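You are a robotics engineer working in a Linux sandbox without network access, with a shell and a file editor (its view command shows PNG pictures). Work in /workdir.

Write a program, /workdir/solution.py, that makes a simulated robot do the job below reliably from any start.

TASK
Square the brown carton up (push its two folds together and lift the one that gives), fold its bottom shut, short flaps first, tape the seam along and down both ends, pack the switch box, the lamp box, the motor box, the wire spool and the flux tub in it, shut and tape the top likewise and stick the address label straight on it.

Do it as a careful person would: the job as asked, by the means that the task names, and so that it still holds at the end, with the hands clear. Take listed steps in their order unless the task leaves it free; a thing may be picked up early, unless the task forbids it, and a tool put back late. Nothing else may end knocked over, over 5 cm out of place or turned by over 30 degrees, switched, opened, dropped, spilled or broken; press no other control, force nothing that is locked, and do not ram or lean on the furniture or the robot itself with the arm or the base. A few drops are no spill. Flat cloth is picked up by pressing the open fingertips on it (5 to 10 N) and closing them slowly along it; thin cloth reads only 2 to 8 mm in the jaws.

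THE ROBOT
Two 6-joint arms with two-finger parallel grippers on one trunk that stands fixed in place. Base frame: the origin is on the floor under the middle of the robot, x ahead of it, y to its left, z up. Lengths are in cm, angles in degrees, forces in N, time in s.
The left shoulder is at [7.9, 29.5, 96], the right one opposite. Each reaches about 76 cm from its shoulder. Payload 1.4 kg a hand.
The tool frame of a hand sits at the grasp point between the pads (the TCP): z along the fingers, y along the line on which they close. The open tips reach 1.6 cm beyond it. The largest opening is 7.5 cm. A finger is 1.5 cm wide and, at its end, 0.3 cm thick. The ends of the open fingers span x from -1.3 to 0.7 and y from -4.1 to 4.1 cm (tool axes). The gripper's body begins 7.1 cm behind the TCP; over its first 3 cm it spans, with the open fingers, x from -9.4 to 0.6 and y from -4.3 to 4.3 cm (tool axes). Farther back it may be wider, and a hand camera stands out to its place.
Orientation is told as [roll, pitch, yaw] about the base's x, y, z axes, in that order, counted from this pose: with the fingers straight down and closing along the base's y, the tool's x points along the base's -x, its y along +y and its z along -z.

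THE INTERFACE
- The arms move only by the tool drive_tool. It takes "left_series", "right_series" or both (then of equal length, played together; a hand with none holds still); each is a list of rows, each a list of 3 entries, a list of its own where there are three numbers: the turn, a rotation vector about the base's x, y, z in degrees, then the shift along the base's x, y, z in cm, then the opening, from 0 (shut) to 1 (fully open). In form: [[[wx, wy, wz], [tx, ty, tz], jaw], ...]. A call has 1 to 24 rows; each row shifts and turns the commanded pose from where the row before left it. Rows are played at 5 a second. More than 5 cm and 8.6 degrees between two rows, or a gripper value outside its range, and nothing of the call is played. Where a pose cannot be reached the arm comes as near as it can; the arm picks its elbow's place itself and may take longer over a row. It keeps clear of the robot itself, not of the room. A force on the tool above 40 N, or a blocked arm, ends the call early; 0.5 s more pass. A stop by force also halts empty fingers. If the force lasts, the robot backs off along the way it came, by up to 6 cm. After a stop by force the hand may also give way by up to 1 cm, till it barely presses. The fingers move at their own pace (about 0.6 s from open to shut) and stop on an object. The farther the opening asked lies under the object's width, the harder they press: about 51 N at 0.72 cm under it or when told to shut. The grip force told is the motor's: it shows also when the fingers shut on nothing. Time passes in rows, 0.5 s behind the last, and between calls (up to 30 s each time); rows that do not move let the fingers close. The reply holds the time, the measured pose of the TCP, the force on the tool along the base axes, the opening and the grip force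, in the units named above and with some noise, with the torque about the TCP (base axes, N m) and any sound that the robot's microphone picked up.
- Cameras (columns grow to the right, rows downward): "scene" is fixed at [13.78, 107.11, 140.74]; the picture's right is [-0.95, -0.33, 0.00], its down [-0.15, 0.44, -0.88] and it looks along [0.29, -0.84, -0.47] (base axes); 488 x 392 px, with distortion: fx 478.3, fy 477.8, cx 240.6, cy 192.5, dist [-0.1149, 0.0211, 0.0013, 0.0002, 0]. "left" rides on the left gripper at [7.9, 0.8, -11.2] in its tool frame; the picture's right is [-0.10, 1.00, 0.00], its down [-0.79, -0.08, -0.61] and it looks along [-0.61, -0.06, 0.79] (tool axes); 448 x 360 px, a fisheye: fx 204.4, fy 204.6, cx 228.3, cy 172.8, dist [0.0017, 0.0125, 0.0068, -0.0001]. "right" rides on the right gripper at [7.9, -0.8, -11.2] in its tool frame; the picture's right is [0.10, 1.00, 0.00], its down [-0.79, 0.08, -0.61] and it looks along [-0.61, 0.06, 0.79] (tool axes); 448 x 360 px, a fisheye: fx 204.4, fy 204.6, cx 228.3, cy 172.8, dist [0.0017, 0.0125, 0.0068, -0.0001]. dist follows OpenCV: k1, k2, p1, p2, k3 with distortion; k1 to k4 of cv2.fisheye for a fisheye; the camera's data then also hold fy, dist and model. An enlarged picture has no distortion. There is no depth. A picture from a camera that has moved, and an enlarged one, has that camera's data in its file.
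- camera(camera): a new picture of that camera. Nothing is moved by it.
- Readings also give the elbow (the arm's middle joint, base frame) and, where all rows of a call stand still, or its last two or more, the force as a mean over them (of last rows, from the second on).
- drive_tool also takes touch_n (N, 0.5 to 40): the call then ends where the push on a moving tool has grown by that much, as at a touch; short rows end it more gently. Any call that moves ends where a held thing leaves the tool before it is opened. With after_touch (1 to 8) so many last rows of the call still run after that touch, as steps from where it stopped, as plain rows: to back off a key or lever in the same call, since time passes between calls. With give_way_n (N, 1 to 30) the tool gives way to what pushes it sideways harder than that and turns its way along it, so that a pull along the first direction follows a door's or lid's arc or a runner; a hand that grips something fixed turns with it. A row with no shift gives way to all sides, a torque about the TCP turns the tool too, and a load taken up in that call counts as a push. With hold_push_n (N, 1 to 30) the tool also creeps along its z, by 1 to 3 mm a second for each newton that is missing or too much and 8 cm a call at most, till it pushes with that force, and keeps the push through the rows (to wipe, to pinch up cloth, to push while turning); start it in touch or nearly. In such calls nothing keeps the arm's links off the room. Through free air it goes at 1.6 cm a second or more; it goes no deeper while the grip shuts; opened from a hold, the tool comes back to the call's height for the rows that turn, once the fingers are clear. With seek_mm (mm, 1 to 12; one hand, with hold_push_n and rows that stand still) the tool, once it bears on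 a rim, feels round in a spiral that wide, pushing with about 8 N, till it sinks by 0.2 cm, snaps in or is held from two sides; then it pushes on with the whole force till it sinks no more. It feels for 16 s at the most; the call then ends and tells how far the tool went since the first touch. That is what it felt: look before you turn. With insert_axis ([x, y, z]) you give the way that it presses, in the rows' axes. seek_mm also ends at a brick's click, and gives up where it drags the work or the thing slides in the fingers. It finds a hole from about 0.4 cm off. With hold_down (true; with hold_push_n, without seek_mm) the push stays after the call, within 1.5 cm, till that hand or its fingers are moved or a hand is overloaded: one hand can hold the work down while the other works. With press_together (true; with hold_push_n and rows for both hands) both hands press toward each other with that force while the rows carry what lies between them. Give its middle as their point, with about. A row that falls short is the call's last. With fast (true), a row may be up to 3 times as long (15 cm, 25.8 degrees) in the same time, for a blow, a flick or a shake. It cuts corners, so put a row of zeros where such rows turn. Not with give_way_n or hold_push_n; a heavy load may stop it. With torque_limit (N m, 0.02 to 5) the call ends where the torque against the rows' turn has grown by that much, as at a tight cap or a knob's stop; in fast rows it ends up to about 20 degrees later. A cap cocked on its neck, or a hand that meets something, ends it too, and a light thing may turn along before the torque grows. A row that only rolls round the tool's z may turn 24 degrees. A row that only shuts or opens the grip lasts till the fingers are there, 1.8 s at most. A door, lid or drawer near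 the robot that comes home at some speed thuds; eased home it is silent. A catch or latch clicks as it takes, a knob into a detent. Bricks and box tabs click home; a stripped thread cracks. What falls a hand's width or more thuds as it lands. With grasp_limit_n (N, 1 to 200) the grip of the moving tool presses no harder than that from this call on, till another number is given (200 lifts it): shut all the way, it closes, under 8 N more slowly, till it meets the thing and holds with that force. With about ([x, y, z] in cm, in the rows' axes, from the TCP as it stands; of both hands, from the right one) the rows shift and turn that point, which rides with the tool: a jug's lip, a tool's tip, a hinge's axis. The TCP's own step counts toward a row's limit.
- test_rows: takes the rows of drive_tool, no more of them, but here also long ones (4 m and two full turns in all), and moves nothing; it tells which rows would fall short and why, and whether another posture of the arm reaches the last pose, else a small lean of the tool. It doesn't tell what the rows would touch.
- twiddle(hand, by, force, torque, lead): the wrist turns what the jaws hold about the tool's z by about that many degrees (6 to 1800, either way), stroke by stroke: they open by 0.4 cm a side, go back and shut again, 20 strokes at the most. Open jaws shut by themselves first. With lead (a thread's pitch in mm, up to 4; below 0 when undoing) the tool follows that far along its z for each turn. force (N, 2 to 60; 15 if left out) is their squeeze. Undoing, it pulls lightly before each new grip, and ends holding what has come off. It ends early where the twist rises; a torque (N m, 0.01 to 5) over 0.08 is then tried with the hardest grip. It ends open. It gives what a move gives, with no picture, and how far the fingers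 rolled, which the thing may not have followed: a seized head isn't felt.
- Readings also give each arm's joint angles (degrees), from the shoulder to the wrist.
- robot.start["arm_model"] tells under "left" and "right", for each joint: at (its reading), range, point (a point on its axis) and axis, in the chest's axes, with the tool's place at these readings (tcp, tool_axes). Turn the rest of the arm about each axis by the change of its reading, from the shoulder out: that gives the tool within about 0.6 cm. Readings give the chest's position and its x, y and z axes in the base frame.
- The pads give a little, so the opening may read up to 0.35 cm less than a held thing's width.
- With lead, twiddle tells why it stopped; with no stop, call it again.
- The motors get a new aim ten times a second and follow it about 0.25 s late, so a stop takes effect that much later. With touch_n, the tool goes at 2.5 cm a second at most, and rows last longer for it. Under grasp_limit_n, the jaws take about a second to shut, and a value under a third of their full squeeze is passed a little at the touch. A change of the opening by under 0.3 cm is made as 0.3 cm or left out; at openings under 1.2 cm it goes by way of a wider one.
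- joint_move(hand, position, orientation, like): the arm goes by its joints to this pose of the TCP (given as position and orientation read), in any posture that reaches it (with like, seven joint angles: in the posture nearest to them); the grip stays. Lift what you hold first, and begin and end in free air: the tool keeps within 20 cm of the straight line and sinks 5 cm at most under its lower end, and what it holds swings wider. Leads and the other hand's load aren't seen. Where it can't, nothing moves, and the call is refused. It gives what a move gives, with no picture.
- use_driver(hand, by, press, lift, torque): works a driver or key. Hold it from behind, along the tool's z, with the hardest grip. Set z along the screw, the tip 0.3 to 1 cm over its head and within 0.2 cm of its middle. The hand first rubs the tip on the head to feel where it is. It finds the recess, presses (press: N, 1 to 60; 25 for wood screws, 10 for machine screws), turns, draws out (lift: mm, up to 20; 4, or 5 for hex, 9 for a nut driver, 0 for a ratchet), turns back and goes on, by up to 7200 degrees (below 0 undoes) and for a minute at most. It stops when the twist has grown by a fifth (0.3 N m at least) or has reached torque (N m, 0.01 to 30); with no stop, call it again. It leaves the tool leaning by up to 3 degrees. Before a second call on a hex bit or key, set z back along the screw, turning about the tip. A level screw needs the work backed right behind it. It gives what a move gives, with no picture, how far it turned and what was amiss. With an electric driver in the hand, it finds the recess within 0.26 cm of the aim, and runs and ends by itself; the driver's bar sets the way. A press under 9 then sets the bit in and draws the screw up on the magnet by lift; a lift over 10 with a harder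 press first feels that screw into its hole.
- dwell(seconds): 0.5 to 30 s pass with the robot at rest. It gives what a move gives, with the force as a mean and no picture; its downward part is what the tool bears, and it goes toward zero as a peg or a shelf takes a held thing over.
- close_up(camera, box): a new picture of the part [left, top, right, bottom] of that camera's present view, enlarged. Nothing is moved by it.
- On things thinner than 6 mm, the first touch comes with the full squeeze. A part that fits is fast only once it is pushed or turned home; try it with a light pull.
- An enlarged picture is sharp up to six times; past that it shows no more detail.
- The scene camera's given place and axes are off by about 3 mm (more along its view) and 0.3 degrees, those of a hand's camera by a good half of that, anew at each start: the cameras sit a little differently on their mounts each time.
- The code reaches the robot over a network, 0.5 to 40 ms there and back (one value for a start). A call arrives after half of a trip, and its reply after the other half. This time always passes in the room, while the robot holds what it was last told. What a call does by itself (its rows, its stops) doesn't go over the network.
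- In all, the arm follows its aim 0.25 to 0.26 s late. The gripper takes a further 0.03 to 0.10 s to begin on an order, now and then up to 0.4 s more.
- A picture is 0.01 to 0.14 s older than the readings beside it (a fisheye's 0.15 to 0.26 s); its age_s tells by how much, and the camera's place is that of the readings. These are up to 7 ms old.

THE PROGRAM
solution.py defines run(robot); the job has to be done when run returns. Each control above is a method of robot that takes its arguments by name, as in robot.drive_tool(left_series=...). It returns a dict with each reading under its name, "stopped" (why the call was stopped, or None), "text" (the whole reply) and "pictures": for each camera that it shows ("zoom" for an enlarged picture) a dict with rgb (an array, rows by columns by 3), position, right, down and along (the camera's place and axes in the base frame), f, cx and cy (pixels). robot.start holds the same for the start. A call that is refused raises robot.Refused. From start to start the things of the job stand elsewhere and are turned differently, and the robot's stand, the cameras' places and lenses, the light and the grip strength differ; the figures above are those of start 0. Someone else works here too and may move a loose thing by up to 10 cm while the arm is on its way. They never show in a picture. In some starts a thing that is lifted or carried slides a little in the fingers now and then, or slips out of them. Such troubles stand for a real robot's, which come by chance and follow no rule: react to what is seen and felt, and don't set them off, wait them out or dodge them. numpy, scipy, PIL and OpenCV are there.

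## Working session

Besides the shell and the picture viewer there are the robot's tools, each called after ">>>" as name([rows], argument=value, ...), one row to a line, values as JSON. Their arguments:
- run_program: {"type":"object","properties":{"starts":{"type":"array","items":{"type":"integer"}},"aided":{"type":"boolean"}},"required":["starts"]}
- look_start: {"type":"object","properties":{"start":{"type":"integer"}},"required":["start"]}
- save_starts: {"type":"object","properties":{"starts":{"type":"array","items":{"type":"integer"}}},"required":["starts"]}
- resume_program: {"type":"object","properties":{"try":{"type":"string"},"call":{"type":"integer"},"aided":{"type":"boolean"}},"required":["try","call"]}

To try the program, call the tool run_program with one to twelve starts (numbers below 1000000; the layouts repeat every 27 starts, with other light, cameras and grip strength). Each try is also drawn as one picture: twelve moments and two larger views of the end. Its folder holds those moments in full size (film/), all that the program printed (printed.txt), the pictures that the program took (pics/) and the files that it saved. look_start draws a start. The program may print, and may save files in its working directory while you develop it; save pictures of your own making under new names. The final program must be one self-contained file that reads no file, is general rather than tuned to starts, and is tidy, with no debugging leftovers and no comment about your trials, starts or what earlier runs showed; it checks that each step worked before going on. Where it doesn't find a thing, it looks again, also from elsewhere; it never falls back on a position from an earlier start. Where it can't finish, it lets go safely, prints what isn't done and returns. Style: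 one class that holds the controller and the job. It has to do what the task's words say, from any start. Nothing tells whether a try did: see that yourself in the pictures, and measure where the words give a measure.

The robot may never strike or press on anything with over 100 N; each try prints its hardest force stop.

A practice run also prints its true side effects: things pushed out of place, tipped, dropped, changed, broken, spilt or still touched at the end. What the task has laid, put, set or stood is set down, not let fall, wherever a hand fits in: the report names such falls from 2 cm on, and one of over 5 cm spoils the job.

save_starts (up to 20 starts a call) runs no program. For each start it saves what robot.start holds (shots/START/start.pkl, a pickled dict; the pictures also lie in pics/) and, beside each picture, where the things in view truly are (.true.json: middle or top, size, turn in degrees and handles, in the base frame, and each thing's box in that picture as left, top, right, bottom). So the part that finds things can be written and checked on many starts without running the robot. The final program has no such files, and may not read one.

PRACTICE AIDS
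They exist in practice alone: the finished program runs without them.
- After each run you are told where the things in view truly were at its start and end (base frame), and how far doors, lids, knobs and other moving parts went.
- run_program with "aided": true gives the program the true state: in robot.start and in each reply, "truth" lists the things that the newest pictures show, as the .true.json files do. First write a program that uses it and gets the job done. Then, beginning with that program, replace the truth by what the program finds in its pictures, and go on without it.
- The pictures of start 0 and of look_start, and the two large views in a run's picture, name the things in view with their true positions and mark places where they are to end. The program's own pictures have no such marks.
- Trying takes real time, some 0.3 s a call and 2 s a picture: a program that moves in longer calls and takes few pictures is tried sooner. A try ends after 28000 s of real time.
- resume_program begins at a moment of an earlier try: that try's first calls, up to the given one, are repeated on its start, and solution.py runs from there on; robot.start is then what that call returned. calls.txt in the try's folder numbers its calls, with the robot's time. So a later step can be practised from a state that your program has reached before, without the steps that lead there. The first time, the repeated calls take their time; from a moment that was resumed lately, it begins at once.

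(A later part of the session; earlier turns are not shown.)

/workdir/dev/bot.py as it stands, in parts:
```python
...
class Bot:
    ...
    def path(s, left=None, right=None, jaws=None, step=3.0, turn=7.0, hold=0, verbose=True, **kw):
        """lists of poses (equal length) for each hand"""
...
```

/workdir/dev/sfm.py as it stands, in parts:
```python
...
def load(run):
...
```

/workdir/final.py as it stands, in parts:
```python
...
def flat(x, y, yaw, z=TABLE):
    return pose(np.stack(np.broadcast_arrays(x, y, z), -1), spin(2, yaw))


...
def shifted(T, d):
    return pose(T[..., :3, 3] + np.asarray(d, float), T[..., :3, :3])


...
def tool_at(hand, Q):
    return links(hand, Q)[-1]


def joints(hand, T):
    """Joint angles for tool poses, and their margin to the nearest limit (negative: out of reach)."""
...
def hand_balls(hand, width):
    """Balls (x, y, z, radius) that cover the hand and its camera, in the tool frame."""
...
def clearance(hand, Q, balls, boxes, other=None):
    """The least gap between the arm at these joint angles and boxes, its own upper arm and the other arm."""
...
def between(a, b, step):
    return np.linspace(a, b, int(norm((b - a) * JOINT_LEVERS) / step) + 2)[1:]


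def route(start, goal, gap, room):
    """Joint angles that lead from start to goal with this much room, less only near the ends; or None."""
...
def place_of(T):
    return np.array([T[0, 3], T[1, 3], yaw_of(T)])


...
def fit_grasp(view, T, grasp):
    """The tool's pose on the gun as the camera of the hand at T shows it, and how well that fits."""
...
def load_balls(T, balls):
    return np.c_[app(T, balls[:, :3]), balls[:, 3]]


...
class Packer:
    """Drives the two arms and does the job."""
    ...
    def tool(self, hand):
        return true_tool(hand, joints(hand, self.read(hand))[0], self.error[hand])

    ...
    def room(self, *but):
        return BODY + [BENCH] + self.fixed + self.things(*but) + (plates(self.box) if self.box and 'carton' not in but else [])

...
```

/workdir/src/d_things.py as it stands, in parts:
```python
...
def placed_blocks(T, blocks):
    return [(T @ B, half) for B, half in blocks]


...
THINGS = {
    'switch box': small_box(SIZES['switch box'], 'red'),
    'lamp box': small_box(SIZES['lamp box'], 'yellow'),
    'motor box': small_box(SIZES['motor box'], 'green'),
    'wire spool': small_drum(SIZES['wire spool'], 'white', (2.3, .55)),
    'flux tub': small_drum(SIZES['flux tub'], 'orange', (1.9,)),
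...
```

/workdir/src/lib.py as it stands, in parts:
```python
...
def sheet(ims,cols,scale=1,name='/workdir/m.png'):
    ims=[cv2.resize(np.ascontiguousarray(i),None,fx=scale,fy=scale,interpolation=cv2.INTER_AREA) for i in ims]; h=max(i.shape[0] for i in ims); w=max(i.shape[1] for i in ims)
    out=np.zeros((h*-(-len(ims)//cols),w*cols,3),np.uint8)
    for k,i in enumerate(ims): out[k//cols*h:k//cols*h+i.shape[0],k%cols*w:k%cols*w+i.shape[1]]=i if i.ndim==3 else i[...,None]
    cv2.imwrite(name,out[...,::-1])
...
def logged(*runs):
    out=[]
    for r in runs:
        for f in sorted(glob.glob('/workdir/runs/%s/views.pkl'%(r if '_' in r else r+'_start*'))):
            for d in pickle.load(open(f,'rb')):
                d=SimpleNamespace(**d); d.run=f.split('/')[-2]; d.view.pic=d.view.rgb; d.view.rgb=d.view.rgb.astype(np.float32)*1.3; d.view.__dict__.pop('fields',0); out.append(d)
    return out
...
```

View /workdir/m.png

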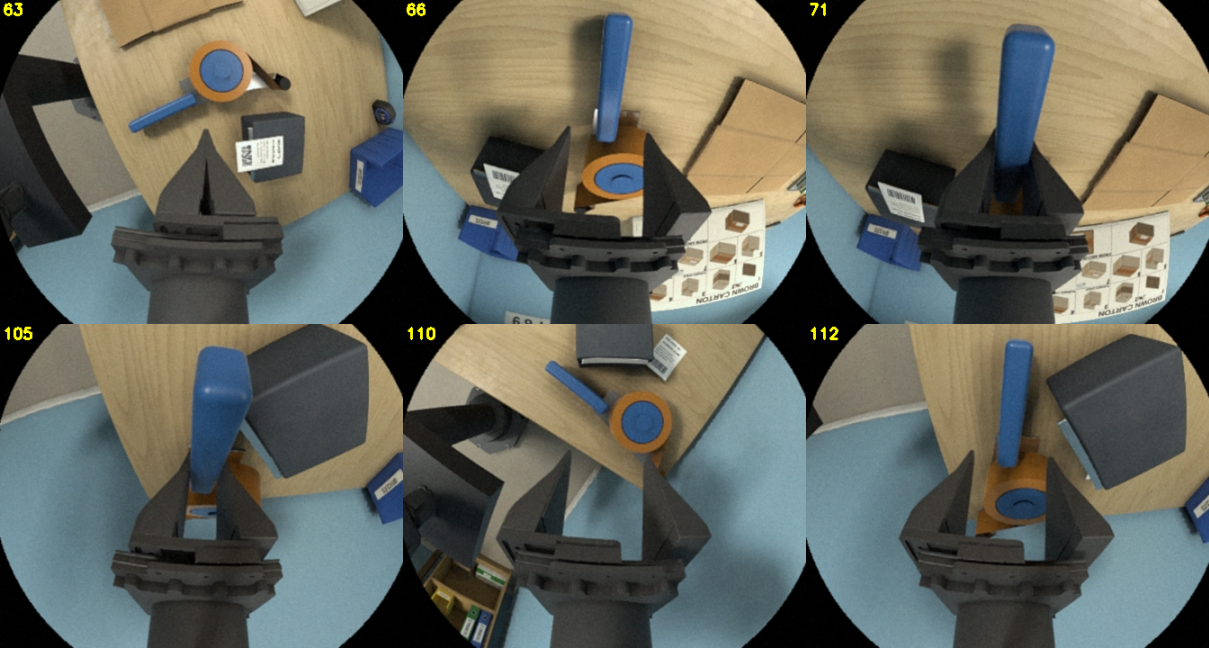

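```bash
cd /workdir; export OMP_NUM_THREADS=1; sed -n 69,71p src/d_things.py | cut -c1-250; cat > t.py <<'E'
import sys; sys.path.insert(0,'src')
from lib import *
V=logged('106_start43'); v=[v for v in V if v.n==71][0]
st=pickle.load(open('runs/106_start43/state_01.pkl','rb'))['state']
s=Packer.__new__(Packer); s.__dict__.update(st); s.places=v.places; s.grasp=fit_grasp(v.view,v.tool['right'],v.grasp)[0]; s.load['right']=load_balls(inv(s.grasp),GUN_BALLS)
balls=np.vstack([hand_balls('right',2.2),s.load['right']]); T=shifted(flat(*place_of(s.gun_spot))@GUN_MIDDLE@s.grasp,5*Z)
gap=lambda Q:clearance('right',Q,balls,s.room())
way=route(joints('right',v.tool['right'])[0],joints('right',T)[0],gap,2.5); print(len(way))
for q in np.concatenate([between(a,b,4) for a,b in zip(way,way[1:])]):
    G=tool_at('right',q)@inv(s.grasp); print(G[:3,3].round(),'roller',app(G,ROLLER).round(1),'gap %.1f feeder %.1f'%(gap(q),clearance('right',q,balls,placed_blocks(s.places['label'],THINGS['label'].blocks))))
E
python t.py; sed -n '/== 18/,/TROUBLE/p' runs/106_start41/log.txt | cut -c1-160; grep "found label" runs/106_start41/log.txt
```

```text
    'label': thing(7.5, [oblong(-4.5, 4.5, -2.8, 2.8, 7.5, .5), oblong(-1.3, 9.3, -5.9, 5.9, 7.5, 2)],
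                   [('white', oblong(-4.2, 4.2, -2.5, 2.5, 7.5)[:, :3]), ('dark', outline([(0, 4.5, 7.5), (7, 4.5, 7.5), (7, -4.5, 7.5), (0, -4.5, 7.5)], 1, False)[:, :3])],
                   [block(-2.1, 9.7, -6, 6, 0, 7.5)], np.arange(-180, 180, 4), .25, .45),
4
[ 52. -27.  85.] roller [ 66.6 -32.1  86. ] gap 4.8 feeder 4.8
[ 55. -28.  89.] roller [ 68.6 -32.8  91.5] gap 5.5 feeder 7.5
[ 55. -32.  89.] roller [ 66.7 -41.1  91.4] gap 4.9 feeder 4.9
[ 54. -37.  89.] roller [ 63.3 -48.8  91.7] gap 4.7 feeder 4.7
[ 53. -42.  89.] roller [ 58.6 -55.4  92.1] gap 5.1 feeder 5.1
[ 52. -46.  90.] roller [ 52.9 -60.7  92.8] gap 5.5 feeder 5.6
[ 50. -50.  90.] roller [ 46.7 -64.5  93.4] gap 4.9 feeder 6.4
[ 46. -52.  87.] roller [ 41.8 -65.7  89.3] gap 3.8 feeder 6.1
[ 42. -52.  84.] roller [ 36.7 -66.2  85.4] gap 3.5 feeder 7.2
[ 38. -52.  82.] roller [ 31.3 -65.8  81.9] gap 4.0 feeder 10.1
#501 t1048 == 18 sticking the label on real 2034 cpu 136
#504 t1054   found label [ 41.7 -44.3  24.9] off [-0.2 -0.2  0.3] -0.1 1.55
#509 t1063   beyond reach right attempt/stick_label/take_label/peel_label -1 [ -51.   -1.  135.   29.   42. -121.]
#510 t1065   ! play attempt/stick_label/take_label/peel_label stopped in row 3 (right hand): the held thing left the tool; the commanded pose is now the measure
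#511 t1065   ! settle attempt/stick_label/take_label/peel_label/settle None
#511 t1065 TROUBLE  |     ~~~~~~~~~^^^^^^^^^^^^^^^^^^^^^^^^^^^^^^^^^^^^^^^^^^^^^^^^^^^^^^^^^^^^^^^^^^^^^^^^^^^^^^^^^^^^^^^^^^^^^^^^^^^^^^^^^^^^^^^^^^^^^^^^^^^^^
#504 t1054   found label [ 41.7 -44.3  24.9] off [-0.2 -0.2  0.3] -0.1 1.55
#528 t1101   found label [ 47.8 -44.3 134. ] off [ 0.1 -0.2  0.4] 0.0 1.33
#546 t1139   found label [ 47.8 -44.3 134.1] off [ 0.1 -0.1  0.4] 0.1 1.34
#564 t1178   found label [ 47.8 -44.3 134. ] off [ 0.1 -0.1  0.4] -0.0 1.31
```

```bash
cd /workdir; cat > solution.py <<'E'
import sys; sys.path.insert(0,'/workdir/src')
from devrun import *
def run(robot):
    f=open('log.txt','w'); r=robot.start
    print({k:r[k] for k in r if k.startswith('right')},r['text'].split('time_s')[0][:400],file=f)
    a=robot.camera(camera='right'); b=robot.close_up(camera='scene',box=[170,70,390,240]); c=robot.camera(camera='left')
    for x in (a,b,c): print([(t['name'],t['centre'],t['yaw'],t['tilt']) for t in x['truth'] if 'label' in t['name'] or 'gun' in t['name']],file=f)
    z=b['pictures']['zoom']['rgb']; sheet([a['pictures']['right']['rgb'],cv2.resize(z,(448,346))],2)
E
```

```text
(no output)
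```

>>> resume_program(try="106_start43", call=72, aided=true)

```text
start 43: the program ran to its end; ended at 138 s after 3 calls; force stops 0; side effects: parcel gun is still touched; picture: runs/107_start43/film.png
truly, at the start (base frame, cm): switch box middle [48.2, 35.8, 75.6], turned -81.0 degrees; brown carton inside top [44.9, 11.5, 81.8], turned -88.0 degrees; lamp box middle [56.3, 40.4, 75.7], turned 8.0 degrees; motor box middle [56.5, 32.8, 76.1], turned 3.0 degrees; wire spool middle [40.3, 39.0, 75.8], turned 96.0 degrees; flux tub middle [41.3, 31.1, 76.3], turned -84.0 degrees; address label middle [55.1, -42.1, 81.5], turned -103.0 degrees; brown carton back bottom flap middle [41.0, -3.7, 75.1], turned to 0.0 degrees (shut 90.0, open 0.0); brown carton front bottom flap middle [40.5, 11.3, 74.2], turned to 0.0 degrees (shut 90.0, open 0.0); brown carton left bottom flap middle [40.8, 14.3, 74.8], turned to 0.0 degrees (shut 90.0, open 0.0); brown carton back wall middle [50.4, -3.3, 75.1], turned to 178.0 degrees (shut 90.0, open 0.0); brown carton left wall middle [49.8, 14.6, 74.8], turned to 2.0 degrees (shut 90.0, open 0.0); brown carton back top flap middle [59.8, -3.0, 75.1], turned to 0.0 degrees (shut 90.0, open 0.0); blue tape gun middle [49.8, -27.3, 76.9], turned 2.0 degrees; order tray middle [48.7, 35.8, 74.6], turned -84.0 degrees; brown carton front top flap middle [59.3, 12.0, 74.2], turned to 0.0 degrees (shut 90.0, open 0.0)
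truly, at the end (base frame, cm): brown carton middle [49.9, 11.6, 74.2], turned -88.0 degrees; switch box middle [48.2, 35.8, 75.6], turned -81.0 degrees; brown carton inside top [44.9, 11.5, 81.8], turned -88.0 degrees; lamp box middle [56.3, 40.4, 75.7], turned 8.0 degrees; motor box middle [56.5, 32.8, 76.1], turned 3.0 degrees; wire spool middle [40.3, 39.0, 75.8], turned 96.0 degrees; flux tub middle [41.3, 31.1, 76.3], turned -84.0 degrees; address label middle [55.0, -42.1, 81.5], turned -103.0 degrees; blue tape gun middle [60.8, -36.6, 88.8], turned -20.0 degrees; label feeder middle [58.7, -43.0, 77.7], turned -103.0 degrees; brown carton right wall middle [50.5, -6.4, 74.4], turned to 2.0 degrees (shut 90.0, open 0.0); brown carton right top flap middle [59.5, -6.0, 74.4], turned to -0.0 degrees (shut 90.0, open 0.0); brown carton back wall middle [50.4, -3.3, 75.1], turned to 178.0 degrees (shut 90.0, open 0.0); brown carton back top flap middle [59.8, -3.0, 75.1], turned to 0.0 degrees (shut 90.0, open 0.0); order tray middle [48.7, 35.8, 74.6], turned -84.0 degrees; brown carton back bottom flap middle [41.0, -3.7, 75.1], turned to 0.0 degrees (shut 90.0, open 0.0)
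truly, parts that move: brown carton back bottom flap turns from 90 (shut) to 0 (open) degrees: 0 at the start, 0 to 0 on the way, 0 at the end; brown carton front bottom flap turns from 90 (shut) to 0 (open) degrees: 0 at the start, 0 to 0 on the way, 0 at the end; brown carton left bottom flap turns from 90 (shut) to 0 (open) degrees: 0 at the start, 0 to 0 on the way, 0 at the end; brown carton back wall turns from 90 (shut) to 0 (open) degrees: 178 at the start, 178 to 178 on the way, 178 at the end; brown carton left wall turns from 90 (shut) to 0 (open) degrees: 2 at the start, 2 to 2 on the way, 2 at the end; brown carton back top flap turns from 90 (shut) to 0 (open) degrees: 0 at the start, 0 to 0 on the way, 0 at the end; brown carton front top flap turns from 90 (shut) to 0 (open) degrees: 0 at the start, 0 to 0 on the way, 0 at the end; brown carton left top flap turns from 90 (shut) to 0 (open) degrees: 0 at the start, 0 to 0 on the way, 0 at the end
```

```bash
cd /workdir; cut -c1-900 runs/107_start43/log.txt; ls -la m.png runs/107_start43/
```

```text
{'right_position': [54.5, -35.09, 92.66], 'right_orientation': [42.0, 0.4, -78.1], 'right_contact_force': [-1.0, 1.4, -3.6], 'right_wrist_torque': [0.29, -0.36, 0.31], 'right_width': 2.18, 'right_gripper_force': 55.1, 'right_joint angles': [-17.0, 23.1, 0.0, 102.6, 16.2, 70.8, 67.9], 'right_elbow': [17.81, -33.58, 120.28], "right joints allow a turn about the tool's z of": [50.0, -190.0]} 
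[('address label', [55.0, -42.1, 81.5], -103.0, 0), ('blue tape gun', [60.7, -36.6, 88.8], -19.0, 73), ('label feeder', [58.7, -43.0, 77.7], -103.0, 0)]
[('address label', [55.0, -42.1, 81.5], -103.0, 0), ('blue tape gun', [60.8, -36.6, 88.8], -20.0, 73), ('label feeder', [58.7, -43.0, 77.7], -103.0, 0)]
[('address label', [55.0, -42.1, 81.5], -103.0, 0), ('blue tape gun', [60.8, -36.6, 88.8], -20.0, 73), ('label feeder', [58.7, -43.0, 77.7], -103.0, 0)]
-rw-r--r-- 1 agent agent 490143 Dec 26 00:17 m.png

runs/107_start43/:
total 1288
drwxr-xr-x   4 agent agent    4096 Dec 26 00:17 .
drwxr-xr-x 154 agent agent    4096 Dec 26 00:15 ..
-rw-r--r--   1 agent agent    1443 Jan  1  1970 calls.txt
drwxr-xr-x   2 agent agent    4096 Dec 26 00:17 film
-rw-r--r--   1 agent agent 1289909 Jan  1  1970 film.png
-rw-r--r--   1 agent agent     852 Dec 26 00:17 log.txt
drwxr-xr-x   2 agent agent    4096 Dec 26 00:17 pics
-rw-r--r--   1 agent agent       0 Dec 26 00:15 printed.txt
-rw-r--r--   1 agent agent     591 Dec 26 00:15 solution.py
```

```bash
cd /workdir; ls; wc -l src/*.py; cat stub.py; cat src/f_plan.py
```

```text
D.pkl
E_base.pkl
E_nobase.pkl
E_ref.pkl
E_ref0.pkl
build.py
dev
ed.py
fake.py
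final.py
fk.sh
found0.pkl
found1.pkl
gun1.pkl
lab.pkl
lay.py
lg.sh
lock
m.png
mont.py
o1
o2
pics
runs
shots
solution.py
src
src_bak10
start0
state
stub.py
t.py
t1.py
t10.py
t11.py
t12.py
t13.py
t14.py
t15.py
t16.py
t17.py
t18.py
t19.py
t2.py
t20.py
t21.py
t22.py
t3.py
t4.py
t5.py
t6.py
t9.py
views.pkl
views2.pkl
   239 src/a_geo.py
   156 src/b_cam.py
   120 src/c_fit.py
   121 src/d_things.py
   134 src/devrun.py
   112 src/e_carton.py
    83 src/f_plan.py
  1017 src/g_job.py
    40 src/lib.py
  2022 total
import sys; sys.path.insert(0,'/workdir/src')
from devrun import *
def run(robot): Dev(robot).go()


# ---------------------------------------------------------------- finding ways

JOINT_LEVERS = np.array([.7, .7, .5, .35, .3, .15])


def reading_for(hand, T, error):
    """The pose that the arm reads when its tool truly is at T, or as near as the joints allow."""
    Q = q = joints(hand, shifted(T, -stand_error(hand, error)))[0]
    for _ in range(2):
        q = Q - joint_error(hand, q, error)
    return tool_at(hand, np.clip(q, LIMITS[:, 0] + .5, LIMITS[:, 1] - .5))


def between(a, b, step):
    return np.linspace(a, b, int(norm((b - a) * JOINT_LEVERS) / step) + 2)[1:]


def route(start, goal, gap, room):
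    """Joint angles that lead from start to goal with this much room, less only near the ends; or None."""
    ends = np.array([start, goal])
    tight = np.minimum(gap(ends), room) - .25

    def free(Q):
        return gap(Q) >= np.minimum((tight + .15 * norm((Q[:, None] - ends) * JOINT_LEVERS)).min(1), room)

    def clear(a, b):
        Q = between(a, b, 1)
        return free(Q[::-4]).all() and free(Q).all()

    if clear(start, goal):
        return [start, goal]
    rng = np.random.default_rng(0)
    for count in (300, 800):
        along = start + (goal - start) * np.clip(rng.uniform(-.6, 1.6, (count, 1)), 0, 1)
        nodes = np.clip(along + rng.normal(size=(count, 6)) * rng.uniform(2, 30, (count, 1)), LIMITS[:, 0] + 7, LIMITS[:, 1] - 7)
        nodes = np.vstack([ends, nodes[free(nodes)]])
        cost, tried = norm((nodes[:, None] - nodes) * JOINT_LEVERS) ** 1.6 + 5, {}
        for _ in range(count // 2):
            before = dijkstra(cost, indices=1, return_predecessors=True)[1]
            way = [0]
            while way[-1] > 1 or len(way) == 1:
                way.append(before[way[-1]])
            if way[-1] < 0:
                break
            for leg in zip(way, way[1:]):
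                if leg not in tried:
                    tried[leg] = clear(*nodes[list(leg)])
                if not tried[leg]:
                    cost[leg] = cost[leg[::-1]] = 0
            if all(tried[leg] for leg in zip(way, way[1:])):
                short = [0]
                while short[-1] < len(way) - 1:
                    short.append(next(k for k in range(len(way) - 1, 0, -1) if k == short[-1] + 1 or clear(nodes[way[short[-1]]], nodes[way[k]])))
                return [nodes[way[k]] for k in short]
    return None


def cramping(T, blocks, boxes, room):
    """By how much these blocks, set down at each of the poses T, come nearer to the boxes than room."""
    P = app(T, np.vstack([app(B, oblong(-h[0], h[0], -h[1], h[1], 0, 2)[:, :3]) for B, h in blocks]) * [1, 1, 0] + .6 * Z)
    lack = np.maximum(room - np.array([box_gap(P, B, half) for B, half in boxes]), 0)
    return (lack.max(-1) + .1 * np.maximum(lack - room, 0).sum(-1)).sum(0)


def place_of(T):
    return np.array([T[0, 3], T[1, 3], yaw_of(T)])


def slide_way(start, goal, blocks, boxes):
    """Places (x, y, yaw) by which these blocks slide from start to goal past the boxes."""
    start = np.r_[start[:2], goal[2] + wrap(start[2] - goal[2])]
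    off = np.vstack([[0, 0, 0], np.random.default_rng(0).uniform(-1, 1, (300, 3)) * [9, 9, 5 + abs(goal[2] - start[2]) / 2]])
    via, s = (start + goal) / 2 + off, np.linspace(0, 1, 9)[1:, None]
    ways = np.concatenate([start + (via - start)[:, None] * s, via[:, None] + (goal - via)[:, None] * s], 1)
    lack = cramping(flat(*np.moveaxis(ways, -1, 0)), blocks, boxes, 2) ** 2
    return np.vstack([start, ways[np.argmin(lack.mean(1) + .02 * norm(off * [1, 1, .3]))]])


def orientations(yaws, pitches, rolls):
    angles = grid(yaws, pitches, rolls)
    return angles, rpy(angles[:, 2], -angles[:, 1], angles[:, 0])
```

```bash
cd /workdir; sed -n 1,420p src/g_job.py
```

```text
# ---------------------------------------------------------------- the job's measures

REST = np.array([-25, -5, 105, 66, 88, -15.])
SURVEY = np.array([[-47, 0, 102, 69, 87, -17], [2, 15, 112, 61, 135, 74], [44, 29, 94, 17, 131, 68], [43, -1, 133, 4, 99, 54], [34, 48, 55, 53, 84, 22],
                   [28, 21, 70, 64, 81, 2], [59, 38, 74, 52, 122, -19], [-11, 26, 79, 75, 90, -101], [24, 35, 81, 69, 34, -73], [-21, 24, 91, 69, 53, -77],
                   [-34, -11, 139, 24, 47, -52], [-29, -51, 151, 25, 83, -35], [17, 28, 88, 64, 115, 13], [20, 39, 65, 78, 83, 25], [-16, 18, 74, 77, 87, -16]], float)
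NO_LOAD = np.zeros((0, 4))
WORK_YAW = -35

# The tape gun's frame lies in its middle plane, x along the handle to the head.
GUN_MIDDLE = pose([0, 0, 2.9])
GUN_WEIGHT = 4.5
ROLLER = np.array([14.1, -5, 0])
GUN_BALLS = np.array([(x, -1.7, 0, 1.8) for x in range(-14, 0, 3)] + [(*p[:3], 3.3) for p in circle(3.6, 1, 0, 2.4, 6)]
                     + [(x, y, z, 1.4) for x, y in ((14.1, -5), (12.5, -3.3), (10, -3.5)) for z in (-1.6, 1.4)])
GUN_LINES = np.vstack([circle(3.6, 1, 5.45, r, n) for r, n in ((5.4, 50), (3.8, 50), (3.6, 50))] + [oblong(-15.35, -2.35, -2.8, -.6, 4.3, .3)])
CARRYING_GRASP = pose([-7.2, -1.72, -.5], zy(spin(1, 80) @ X, Y))
TAPING_GRASP = pose([-4.6, -1.72, -.5], zy(spin(1, 85) @ X, -Y))

# The roller's way in the rim's frame: x, z, the handle's lean, the push along x and along z.
TAPE_START = [(12.6, -5.3, -20, 0, 0), (12.05, -5.3, -20, -6, 0), (12.05, -3, -20, -6, 0), (12.05, -.5, -20, -3, 0), (12.05, 2, -20, -2, 0), (9.2, 2, -20, 0, 0)]
TAPE_FIRST_HALF = [(9.2, 1.3, -20, 0, -3), (9.2, 1.3, -20, 0, -7), (6.5, 1.3, -20, 0, -7), (4, 1.3, -20, 0, -7), (.5, 1.3, -20, 0, -7)]
TAPE_SECOND_HALF = [(-2, 1.3, -5, 0, -7), (-5, 1.3, 15, 0, -7), (-8, 1.3, 30, 0, -7), (-10.2, 1.3, 45, 0, -6), (-11.2, 1.3, 48, 0, -2), (-13, 1, 50, 0, 0),
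                    (-13, -1, 54, 0, 0), (-12.1, -1, 54, 5, 0), (-12.1, -2.5, 54, 6.5, 0), (-12.1, -4, 54, 6.5, 0)]

# How the hands stand, in the rim's frame, while the short flaps are at these angles, and for other work on the flaps.
SHORT_ANGLES = [20, 115, 160]
SHORT_STANCES = {'left': [zy([.73, 0, -.67], Y), zy([.63, 0, -.77], Y), zx([.12, -.18, -.98], [-.99, .1, -.14])],
                 'right': [zx([-.17, .62, -.77], [.08, -.8, -.6]), zx([-.45, .45, -.77], [.1, -.86, -.5]), zx([-.05, .28, -.95], [.83, -.5, -.2])]}
LONG_STANCES = {'left': zx([.6, -.45, -.62], [-.7, -.1, -.6]), 'right': zx([.2, .7, -.7], [-.3, -.6, -.7])}
SPREAD_STANCES = {'left': zx([.02, .24, -.97], [.17, -.96, -.24]), 'right': zx([.17, .56, -.81], [-.29, -.76, -.59])}
TIP_STANCES = {'left': zy(spin(2, -60) @ spin(1, 26) @ X, -Z), 'right': zy(spin(2, 70) @ spin(1, 42) @ X, Z) @ spin(2, -30)}
END_HOLD = spin(1, -35) @ DOWN
SIDE_HOLD = zx([.22, -.6, -.77], [.26, -.72, .64])

# For each thing in the order of packing: its place on the carton's floor, and how the hand should lean to put it there.
SLOTS = {'flux tub': (.6, 2.7, 8), 'wire spool': (-4.2, -2.8, 0), 'switch box': (-5.6, 2.9, -3), 'motor box': (2.8, -2.8, 20), 'lamp box': (6.4, 2.8, 33)}
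PINCH_DEPTH = 1.6

# The label's frame lies at its free end, x along it. It goes on the near flap, beside the seam.
LABEL_LINES = oblong(0, 9, -2.8, 2.8, 0, .4)
LABEL_Y = -4.3


def gun_on_carton(S, x, z, lean):
    """The gun's pose with its roller at x, z over the seam."""
    axes = spin(1, -lean) @ np.column_stack([-Z, X, -Y])
    return S @ pose([x, 0, z] - axes @ ROLLER, axes)


def fit_grasp(view, T, grasp):
    """The tool's pose on the gun as the camera of the hand at T shows it, and how well that fits."""
    def seat(g):
        return pose(g[..., :3], spin(1, g[..., 3])) @ inv(grasp)

    def model(g):
        return carried(T @ seat(g) @ inv(GUN_MIDDLE), GUN_LINES)

    best, score = fit([view], model, np.zeros(4), [.4, .08, .3, 6], blurs=(.4, .3, .2, .1, .05, 0, 0), tries=500)
    return inv(seat(best)), score


def label_grasp(slant, pitch, twist, back=0):
    """The tool's pose on the label's free end, in the frame of the label's feeder."""
    axes = spin(1, pitch) @ spin(0, twist) @ zy(spin(2, slant) @ X, -Z)
    return tip_pose([-4.5, 0, 7.5] + 1.5 * spin(1, pitch)[:, 0], axes, TIP + Z * back)


def fit_label(views, T, doubt):
    """The shift and the turns (yaw, droop, roll) from T with which the label lies in the views, and how well it fits."""
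    def model(g):
        return carried(T @ pose(g[..., :3], spin(2, g[..., 3]) @ spin(1, g[..., 4]) @ spin(0, g[..., 5])), LABEL_LINES)

    best, score = fit(views, model, np.zeros(6), doubt, blurs=(.5, .35, .2, .1, .05, 0, 0), tries=800)
    shown = [likeness(sample(view.rgb, project(view, model(best)[:, :3] * .85 + .15 * model(best)[:, :3].mean(0))), 'white').mean() for view in views]
    if DEBUG: DEBUG.append(('held label', best.round(1), score, shown))
    return best, score * (max(shown) > .15)


def load_balls(T, balls):
    return np.c_[app(T, balls[:, :3]), balls[:, 3]]


def area_round(T, reach):
    return T[0, 3] - reach, T[0, 3] + reach, T[1, 3] - reach, T[1, 3] + reach


class Packer:
    """Drives the two arms and does the job."""

    def __init__(self, robot):
        self.robot, self.now = robot, dict(robot.start)
        self.aim = {hand: self.read(hand) for hand in HANDS}
        self.jaw = dict.fromkeys(HANDS, 0.0)
        self.load = dict.fromkeys(HANDS, NO_LOAD)
        self.error = dict.fromkeys(HANDS, 0 * ERROR_SIZES)
        self.gain = dict.fromkeys(HANDS, 1.0)
        self.mount, self.places, self.fixed, self.adrift, self.rows = {}, {}, [], set(), 24
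        self.held = self.lost_at = self.label_grasp = None
        self.box = self.grasp = self.spot = self.flat_spot = self.gun_home = self.gun_spot = self.edge = None

    # ------------------------------------------------------------ readings

    def call(self, control, **arguments):
        reply = getattr(self.robot, control)(**arguments)
        self.now.update(reply)
        return reply

    def read(self, hand):
        return pose(self.now[hand + '_position'], rpy(*self.now[hand + '_orientation']))

    def tool(self, hand):
        return true_tool(hand, joints(hand, self.read(hand))[0], self.error[hand])

    def tip(self, hand, tip=TIP):
        return app(self.tool(hand), tip)

    def width(self, hand):
        return self.now[hand + '_width']

    def sounds(self):
        return ' '.join(re.findall(r'heard: (.*)', self.now['text']))

    def posture(self, hand):
        return joints(hand, self.tool(hand))[0]

    def reach(self, hand, T):
        """Joint angles for true poses, and how far the motors then are from their limits."""
        Q, margin = joints(hand, T)
        motors = Q - joint_error(hand, Q, self.error[hand])
        return Q, np.minimum(margin + 2, np.minimum(motors - LIMITS[:, 0], LIMITS[:, 1] - motors).min(-1))

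    def balls(self, hand, width=None):
        return np.vstack([hand_balls(hand, self.width(hand) if width is None else width), self.load[hand]])

    def arm(self, hand):
        return arm_balls(hand, self.posture(hand), self.balls(hand))

    def things(self, *but):
        return [box for name, T in self.places.items() if name not in but for box in placed_blocks(T, THINGS[name].blocks)]

    def room(self, *but):
        return BODY + [BENCH] + self.fixed + self.things(*but) + (plates(self.box) if self.box and 'carton' not in but else [])

    # ------------------------------------------------------------ moving

    def play(self, goals, step, rest=0, shortfalls=4, **options):
        """Moves the hands in step through these poses, given as the arms read them."""
        track, owner = {hand: [self.aim[hand]] for hand in goals}, []
        for k in range(max(map(len, goals.values()))):
            legs = {hand: (track[hand][-1], way[min(k, len(way) - 1)]) for hand, way in goals.items()}
            size = max(max(norm(B[:3, 3] - A[:3, 3]) / step, norm(rvec(B @ inv(A))) / min(8, 3 + 1.5 * step)) for A, B in legs.values())
            n = int(size) + 1
            owner += [k] * n
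            for hand, (A, B) in legs.items():
                track[hand] += [blend(A, B, (i + 1) / n) for i in range(n)]
        owner += owner[-1:] * rest
        for first in range(0, len(owner), self.rows):
            part = {hand: (way + way[-1:] * rest)[first:first + self.rows + 1] for hand, way in track.items()}
            rows = {hand + '_series': [[rvec(B @ inv(A)).tolist(), (B - A)[:3, 3].tolist(), float(self.jaw[hand])] for A, B in zip(way, way[1:])]
                    for hand, way in part.items()}
            reply = self.call('drive_tool', **rows, **options)
            short = {hand: int(row) for hand, row in re.findall(r'(left|right) hand out of reach.*?row (\d+)', reply['text'])}
            if self.grasp is not None:
                # Under the gun's weight, the stretched arm may trail so far that it counts as blocked.
                short.update(('right', int(row)) for row in re.findall(r'row (\d+) \(right hand\): the arm was blocked', reply['text']))
            row = min(short.values(), default=self.rows)
            self.aim.update({hand: way[min(row, len(way) - 1)] for hand, way in part.items()})
            near = all(norm((self.read(hand) - self.aim[hand])[:3, 3]) < 4 + 9 * (hand == 'right' and self.grasp is not None) for hand in short)
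            for hand in set(short) | set(goals if reply['stopped'] else ()):
                self.settle(hand, self.bearing(hand, self.read(hand)))
            if short and shortfalls and near:
                done = owner[first + row - 1] + 1
                if done <= owner[-1]:
                    self.play({hand: way[min(done, len(way) - 1):] for hand, way in goals.items()}, step, rest, shortfalls - 1, **options)
                return
            if short or reply['stopped']:
                raise RuntimeError('an arm was stopped: %s' % (reply['stopped'] or 'out of reach'))

    def settle(self, hand, A):
        """Commands A outright, since a stop leaves the commanded pose unknown."""
        self.aim[hand] = A
        self.adrift.add(hand)
        angles = Rotation.from_matrix(A[:3, :3] @ DOWN).as_euler('xyz', degrees=True)
        with suppress(self.robot.Refused):
            if not self.call('joint_move', hand=hand, position=A[:3, 3].tolist(), orientation=angles.tolist(), like=self.now[hand + '_joint angles'])['stopped']:
                self.adrift.remove(hand)

    def drive(self, ways, step=3.0, rest=0):
        """Moves the hands in step through these true poses."""
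        self.play({hand: [reading_for(hand, T, self.error[hand]) for T in np.reshape(way, (-1, 4, 4))] for hand, way in ways.items()}, step, rest)

    def nudge(self, hand, shift, step=2.0):
        self.drive({hand: shifted(self.tool(hand), shift)}, step)

    def grip(self, hand, jaw, **options):
        self.jaw[hand] = jaw
        self.play({hand: [self.aim[hand]]}, 1, 3, **options)

    def arrive(self, hand, T, step=1.5):
        """Moves straight to T and takes up what the soft joints lack."""
        self.drive({hand: T}, step)
        for _ in range(2):
            off, twist = (T - self.tool(hand))[:3, 3], rvec(T @ inv(self.tool(hand)))
            if norm(off) < .2 and norm(twist) < 1:
                break
            A = self.aim[hand]
            self.play({hand: [pose(A[:3, 3] + np.clip(off, -1, 1), rmat(np.clip(twist, -4, 4)) @ A[:3, :3])]}, step)

    def swing(self, hand, way, aim=lambda T: T, step=4.5):
        """Moves through these joint angles."""
        poses = [tool_at(hand, q) for a, b in zip(way, way[1:]) for q in between(a, b, 1)]
        kept = poses[:1]
        for T, after in zip(poses[1:], poses[2:]):
            if norm((after - kept[-1])[:3, 3]) > .95 * step or norm(rvec(after @ inv(kept[-1]))) > 7.5:
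                kept.append(T)
        self.play({hand: [aim(T) for T in kept + poses[-1:]]}, step, 1)

    def travel(self, hand, T, jaw=None):
        """Moves to T round whatever is in the way."""
        if jaw is not None:
            self.jaw[hand] = jaw
        balls, boxes, other = self.balls(hand, max(self.width(hand), 7.5 * self.jaw[hand])), self.room(), self.arm(OTHER[hand])
        goal, margin = self.reach(hand, T)
        for room in (2.5, 1.2):
            way = margin > -3 and route(self.posture(hand), goal, lambda Q: clearance(hand, Q, balls, boxes, other), room)
            if way:
                self.swing(hand, way, lambda T: reading_for(hand, self.bearing(hand, T), self.error[hand]), 3 if len(self.load[hand]) else 4.5)
                if hand in self.adrift:
                    self.settle(hand, self.aim[hand])
                return
        raise RuntimeError('no way is free for the %s hand' % hand)

    def retire(self, *hands):
        for hand in hands or HANDS:
            self.travel(hand, tool_at(hand, REST))

    def bearing(self, hand, T, push=0 * Z):
        """The aim for T that makes up for the weight of a held gun and for its roller's push."""
        if hand == 'left' or self.grasp is None:
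            return T
        G = T @ inv(self.grasp)
        return loaded(hand, T, (Z * GUN_WEIGHT, G[:3, 3]), (push, app(G, ROLLER)))

    def lead(self, contact, stages, push, low, high):
        """Leads both fingertips through contact(hand, stage), a tool pose and axes; where one trails, its push grows within bounds."""
        push, stages = dict.fromkeys(HANDS, np.array(push, float)), [np.broadcast_to(s, 2) for s in stages]
        for start, end in zip(stages, stages[1:]):
            ways = {hand: [contact(hand, s) for s in np.linspace(a, b, 4)[1:]] for hand, a, b in zip(HANDS, start, end)}
            self.drive({hand: [loaded(hand, T, (axes @ push[hand], app(T, TIP))) for T, axes in way] for hand, way in ways.items()}, 1)
            for hand, way in ways.items():
                T, axes = way[-1]
                push[hand] = np.clip(push[hand] + 1.6 * (app(T, TIP) - self.tip(hand)) @ axes, low, high)

    def upright_fingers(self, hand, points, width=0):
        """The steepest orientation in which the fingertips get to all these points with ease."""
        angles, axes = orientations(np.arange(-90, 91, 15), np.arange(-10, 46, 5), [-10, 0, 10])
        Q, margin = self.reach(hand, tip_pose(np.asarray(points)[:, None], axes))
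        ease = np.minimum(margin.min(0), 14) / 3 - np.abs(angles) @ [.005, .05, .08]
        best = np.argsort(-ease)[:60]
        gap = clearance(hand, Q[:, best], self.balls(hand, width), BODY + self.fixed + self.things('flat carton')).min(0)
        return axes[best[np.argmax(ease[best] + 2 * np.minimum(gap, 2))]]

    # ------------------------------------------------------------ seeing

    def see(self, hand):
        picture = self.call('camera', camera=hand)['pictures'][hand]
        view = make_view(picture, hand, self.read(hand), joints(hand, self.read(hand))[0])
        place_views([view], self.error)
        (own, radii), (other, others) = (arm_balls(h, self.posture(h), hand_balls(h, self.width(h))) for h in (hand, OTHER[hand]))
        view.free = free_pixels(view, np.vstack([own, other]), np.r_[radii, others + .7])
        view.rgb = (view.rgb * self.gain[hand]).astype(np.float32)
        self.mount[hand] = view.mount
        return view

    def look(self, hand, target, far, azimuth=0, elevation=90, leeway=25):
        """A picture of the target from about this direction and distance, as far as the arm gets there with ease."""
        G = grid(np.arange(-180, 180, 15), np.arange(35, 86, 10), np.arange(-180, 180, 20), [.85, 1, 1.15])
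        back = spin(2, G[:, 0]) @ spin(1, -G[:, 1])
        T = pose(target + far * G[:, 3:] * back[..., 0], back @ spin(1, -90) @ spin(2, G[:, 2]) @ spin(0, -22)) @ inv(self.mount[hand])
        Q, margin = self.reach(hand, T)
        aside = np.degrees(norm(back[..., 0] - spin(2, azimuth) @ spin(1, -elevation) @ X))
        ease = np.minimum(margin, 15) / 4 - 9 * (margin < 3) - norm((Q - self.posture(hand)) * JOINT_LEVERS) / 25 - (aside / leeway) ** 2 - 6 * np.abs(G[:, 3] - 1)
        best = np.argsort(-ease)[:250]
        gap = clearance(hand, Q[best], self.balls(hand), self.room(), self.arm(OTHER[hand]))
        self.travel(hand, T[best[np.argmax(ease[best] + 3 * np.minimum(gap, 3.5))]])
        return self.see(hand)

    def find(self, name, hand):
        """Looks for a thing round its last place, from several sides if need be."""
        last, views = self.places[name], []
        size = norm(THINGS[name].lines[:, :2]).max()
        for far, azimuth, elevation in ((22, 0, 90), (26, 120, 60), (30, -120, 60)):
            views.append(self.look(hand, app(last, Z * THINGS[name].level), far + .6 * size, azimuth, elevation))
            T = locate(views, name, area_round(last, size + 14), last[2, 3])
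            if T is not None:
                self.places[name] = T
                return T
        raise RuntimeError('the %s is not to be seen' % name)

    def still_there(self, name, hand):
        """Checks a thing's place from where the hand hovers; if it is gone, finds it anew."""
        last = self.places[name]
        T = locate([self.see(hand)], name, area_round(last, norm(THINGS[name].lines[:, :2]).max() + 3), last[2, 3])
        if T is not None and norm((T - last)[:2, 3]) < .8 and abs(wrap(yaw_of(T) - yaw_of(last), 180)) < 6 + 90 * (len(THINGS[name].yaws) == 1):
            return True
        self.find(name, hand)
        return False

    def measure_carton(self, worked=(), doubt=1.2, before=None):
        """Fits the carton to a picture from each hand and returns these; it may also have moved far, or have stayed as it was before."""
        for elevation in (50, 65, 40, 55):
            middle = app(rim(self.box), -Z * (2 if self.box.lying else 4 if self.box.numbers[4:].min() > 80 else 1))
            views = [self.look(hand, middle, 37, azimuth, elevation, 15) for hand, azimuth in zip(HANDS, (120, -80))]
            box, score = fit_carton(views, self.box, doubt, worked)
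            rival = max((fitted for guess in (self.box, before) if guess for fitted in search_carton(views, guess, worked)), key=lambda b: evidence(views, b))
            if DEBUG: DEBUG.append(('carton', score, evidence(views, box), evidence(views, rival), (rival.numbers - box.numbers).round(1)))
            if evidence(views, rival) > 1.25 * evidence(views, box) + 10:
                self.box, doubt = rival, 1.2
            elif score > .3:
                self.box = box
                return views
        raise RuntimeError('the carton is not to be seen')

    def survey(self):
        """Looks the bench over with both hands, learns the arms' errors from the pictures and finds the things."""
        views = []
        for hand in HANDS:
            self.swing(hand, [self.posture(hand), SURVEY[0]])
        for hand in HANDS:
            for a, b in zip(SURVEY, SURVEY[1:]):
                self.swing(hand, [a, b])
                views.append(self.see(hand))
            self.swing(hand, [SURVEY[-1], SURVEY[0] if hand == 'left' else REST])
        self.error, matched = calibrate(views)
        if matched < 300:
            raise RuntimeError('the pictures of the bench do not agree')
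        for hand in HANDS:
            own = [view for view in views if view.hand == hand]
            plan = plan_view(own, (35, 80, -60, 60), TABLE, 1)
            self.gain[hand] = WOOD / np.median(plan.rgb[plan.free > 0], 0)
            for view in own:
                view.rgb = (view.rgb * self.gain[hand]).astype(np.float32)
        self.edge, end = bench_edges(views)
        self.fixed = [block(-50, 150, end - 20, end, 0, 200)]
        areas = {'board': (50, 95, -45, 55), 'tray': (18, 80, 5, 70), 'flat carton': (15, 80, -35, 50), 'tape gun': (18, 78, -55, 10), 'label': (25, 80, -70, -10)}
        for name in [*areas, *SLOTS]:
            area, floor = (areas[name], TABLE) if name in areas else (area_round(self.places['tray'], 24), TABLE + .4)
            T = locate(views, name, area, floor)
            self.places[name] = flat(np.mean(area[:2]), np.mean(area[2:]), 0, floor) if T is None else T
            if T is None:
                self.find(name, 'left' if self.places[name][1, 3] > 0 else 'right')
        beyond_tray = self.places['tray'][1, 3] + 19
        self.fixed.append(block(self.edge, 120, beyond_tray, 120, TABLE, TABLE + 9))
        self.gun_home = self.places['tape gun']
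        self.share_out_bench()

    def share_out_bench(self):
        """Chooses where the carton is squared, where it then stands and where the gun lies in between."""
        boxes = self.fixed + self.things('flat carton', 'tape gun')
        flat_room, standing_room = [block(-18, 18, -13.1, 13.1, 0, 1), block(-28, 27, -3, 9.5, 0, 1)], [block(-11.5, 11.5, -10, 13, 0, 1), block(0, 20, -3, 3, 0, 1)]
        spots = []
        for blocks, best, yaw in ((flat_room, (45.5, 0), -90), (standing_room, (max(43, self.edge + 11.5), 0), WORK_YAW)):
            G = grid(span(best[0], 2, 1), span(best[1], 16, 1), [yaw])
            spots.append(G[np.argmin(cramping(flat(*G.T), blocks, boxes, 3) + np.abs(G[:, :2] - best) @ [.6, .3])])
        self.flat_spot, self.spot = spots
        way = slide_way(place_of(self.places['flat carton']), self.flat_spot, flat_room[:1], boxes)
        taken = [box for place in way[::4] for box in placed_blocks(flat(*place), flat_room[:1])]
        taken += placed_blocks(flat(*self.flat_spot), flat_room) + placed_blocks(flat(*self.spot), [block(-15, 15, -13, 13, 0, 1)])
        T = flat(*grid(np.arange(self.edge, 60, 1.5), np.arange(-75, -15, 1.5), np.arange(-120, 61, 7.5)).T)
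        Q, margin = self.reach('right', np.array([shifted(T @ GUN_MIDDLE @ grasp, Z * up) for up in (0, 7) for grasp in (CARRYING_GRASP, TAPING_GRASP)]))
        footing = app(T, [[-3, -3, 0], [-3, 3, 0], [11, -5, 0], [8, 4, 0]])[..., 0].min(-1) - self.edge
        fit_for = np.flatnonzero((margin.min(0) > 3) & (footing > 1))
        folded = np.maximum(Q[:, fit_for, 2].max(0) - 138, 0)
        score = np.minimum(margin.min(0)[fit_for], 12) / 4 + np.minimum(footing[fit_for], 3) / 2 - folded / 6
        score -= cramping(T[fit_for], THINGS['tape gun'].blocks, boxes + taken, 3)
        best = np.argsort(-score)[:200]
        gap = clearance('right', Q[:2, fit_for[best]], hand_balls('right', 6), BODY + boxes).min(0)
        self.gun_spot = T[fit_for[best[np.argmax(score[best] + np.minimum(gap, 3))]]]

    # ------------------------------------------------------------ the tape gun

    def take_gun(self, grasp):
        if self.grasp is not None:
            self.free_hand('right')
        for _ in range(4):
            G = flat(*place_of(self.find('tape gun', 'right'))) @ GUN_MIDDLE
            self.travel('right', shifted(G @ grasp, 7 * Z), .8)
            if not self.still_there('tape gun', 'right'):
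                continue
            self.arrive('right', G @ grasp)
            self.grip('right', 0, grasp_limit_n=200)
            if 1.8 < self.width('right') < 3.6:
                self.grasp = inv(G) @ self.tool('right')
                self.load['right'] = load_balls(inv(self.grasp), GUN_BALLS)
                del self.places['tape gun']
                self.drive({'right': self.bearing('right', shifted(G @ self.grasp, 5 * Z))}, 1.5)
                return self.check_gun()
            self.grip('right', .8)
            self.nudge('right', 7 * Z)
        raise RuntimeError('the tape gun cannot be grasped')

    def check_gun(self):
        """Sees how the gun sits in the fingers, since it may turn in them."""
        if self.width('right') < 1.5:
            raise RuntimeError('the tape gun is lost')
        grasp, score = fit_grasp(self.see('right'), self.tool('right'), self.grasp)
        if score > .7:
            self.grasp, self.load['right'] = grasp, load_balls(inv(grasp), GUN_BALLS)

    def put_gun(self, place):
        G = flat(*place_of(place)) @ GUN_MIDDLE
        self.travel('right', shifted(G @ self.grasp, 5 * Z))
        self.check_gun()
        T = G @ self.grasp
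        self.drive({'right': [self.bearing('right', shifted(T, .7 * Z)), T]}, 1)
        if (self.tool('right') - T)[2, 3] > 1.5:
            raise RuntimeError('the tape gun does not come down')
```

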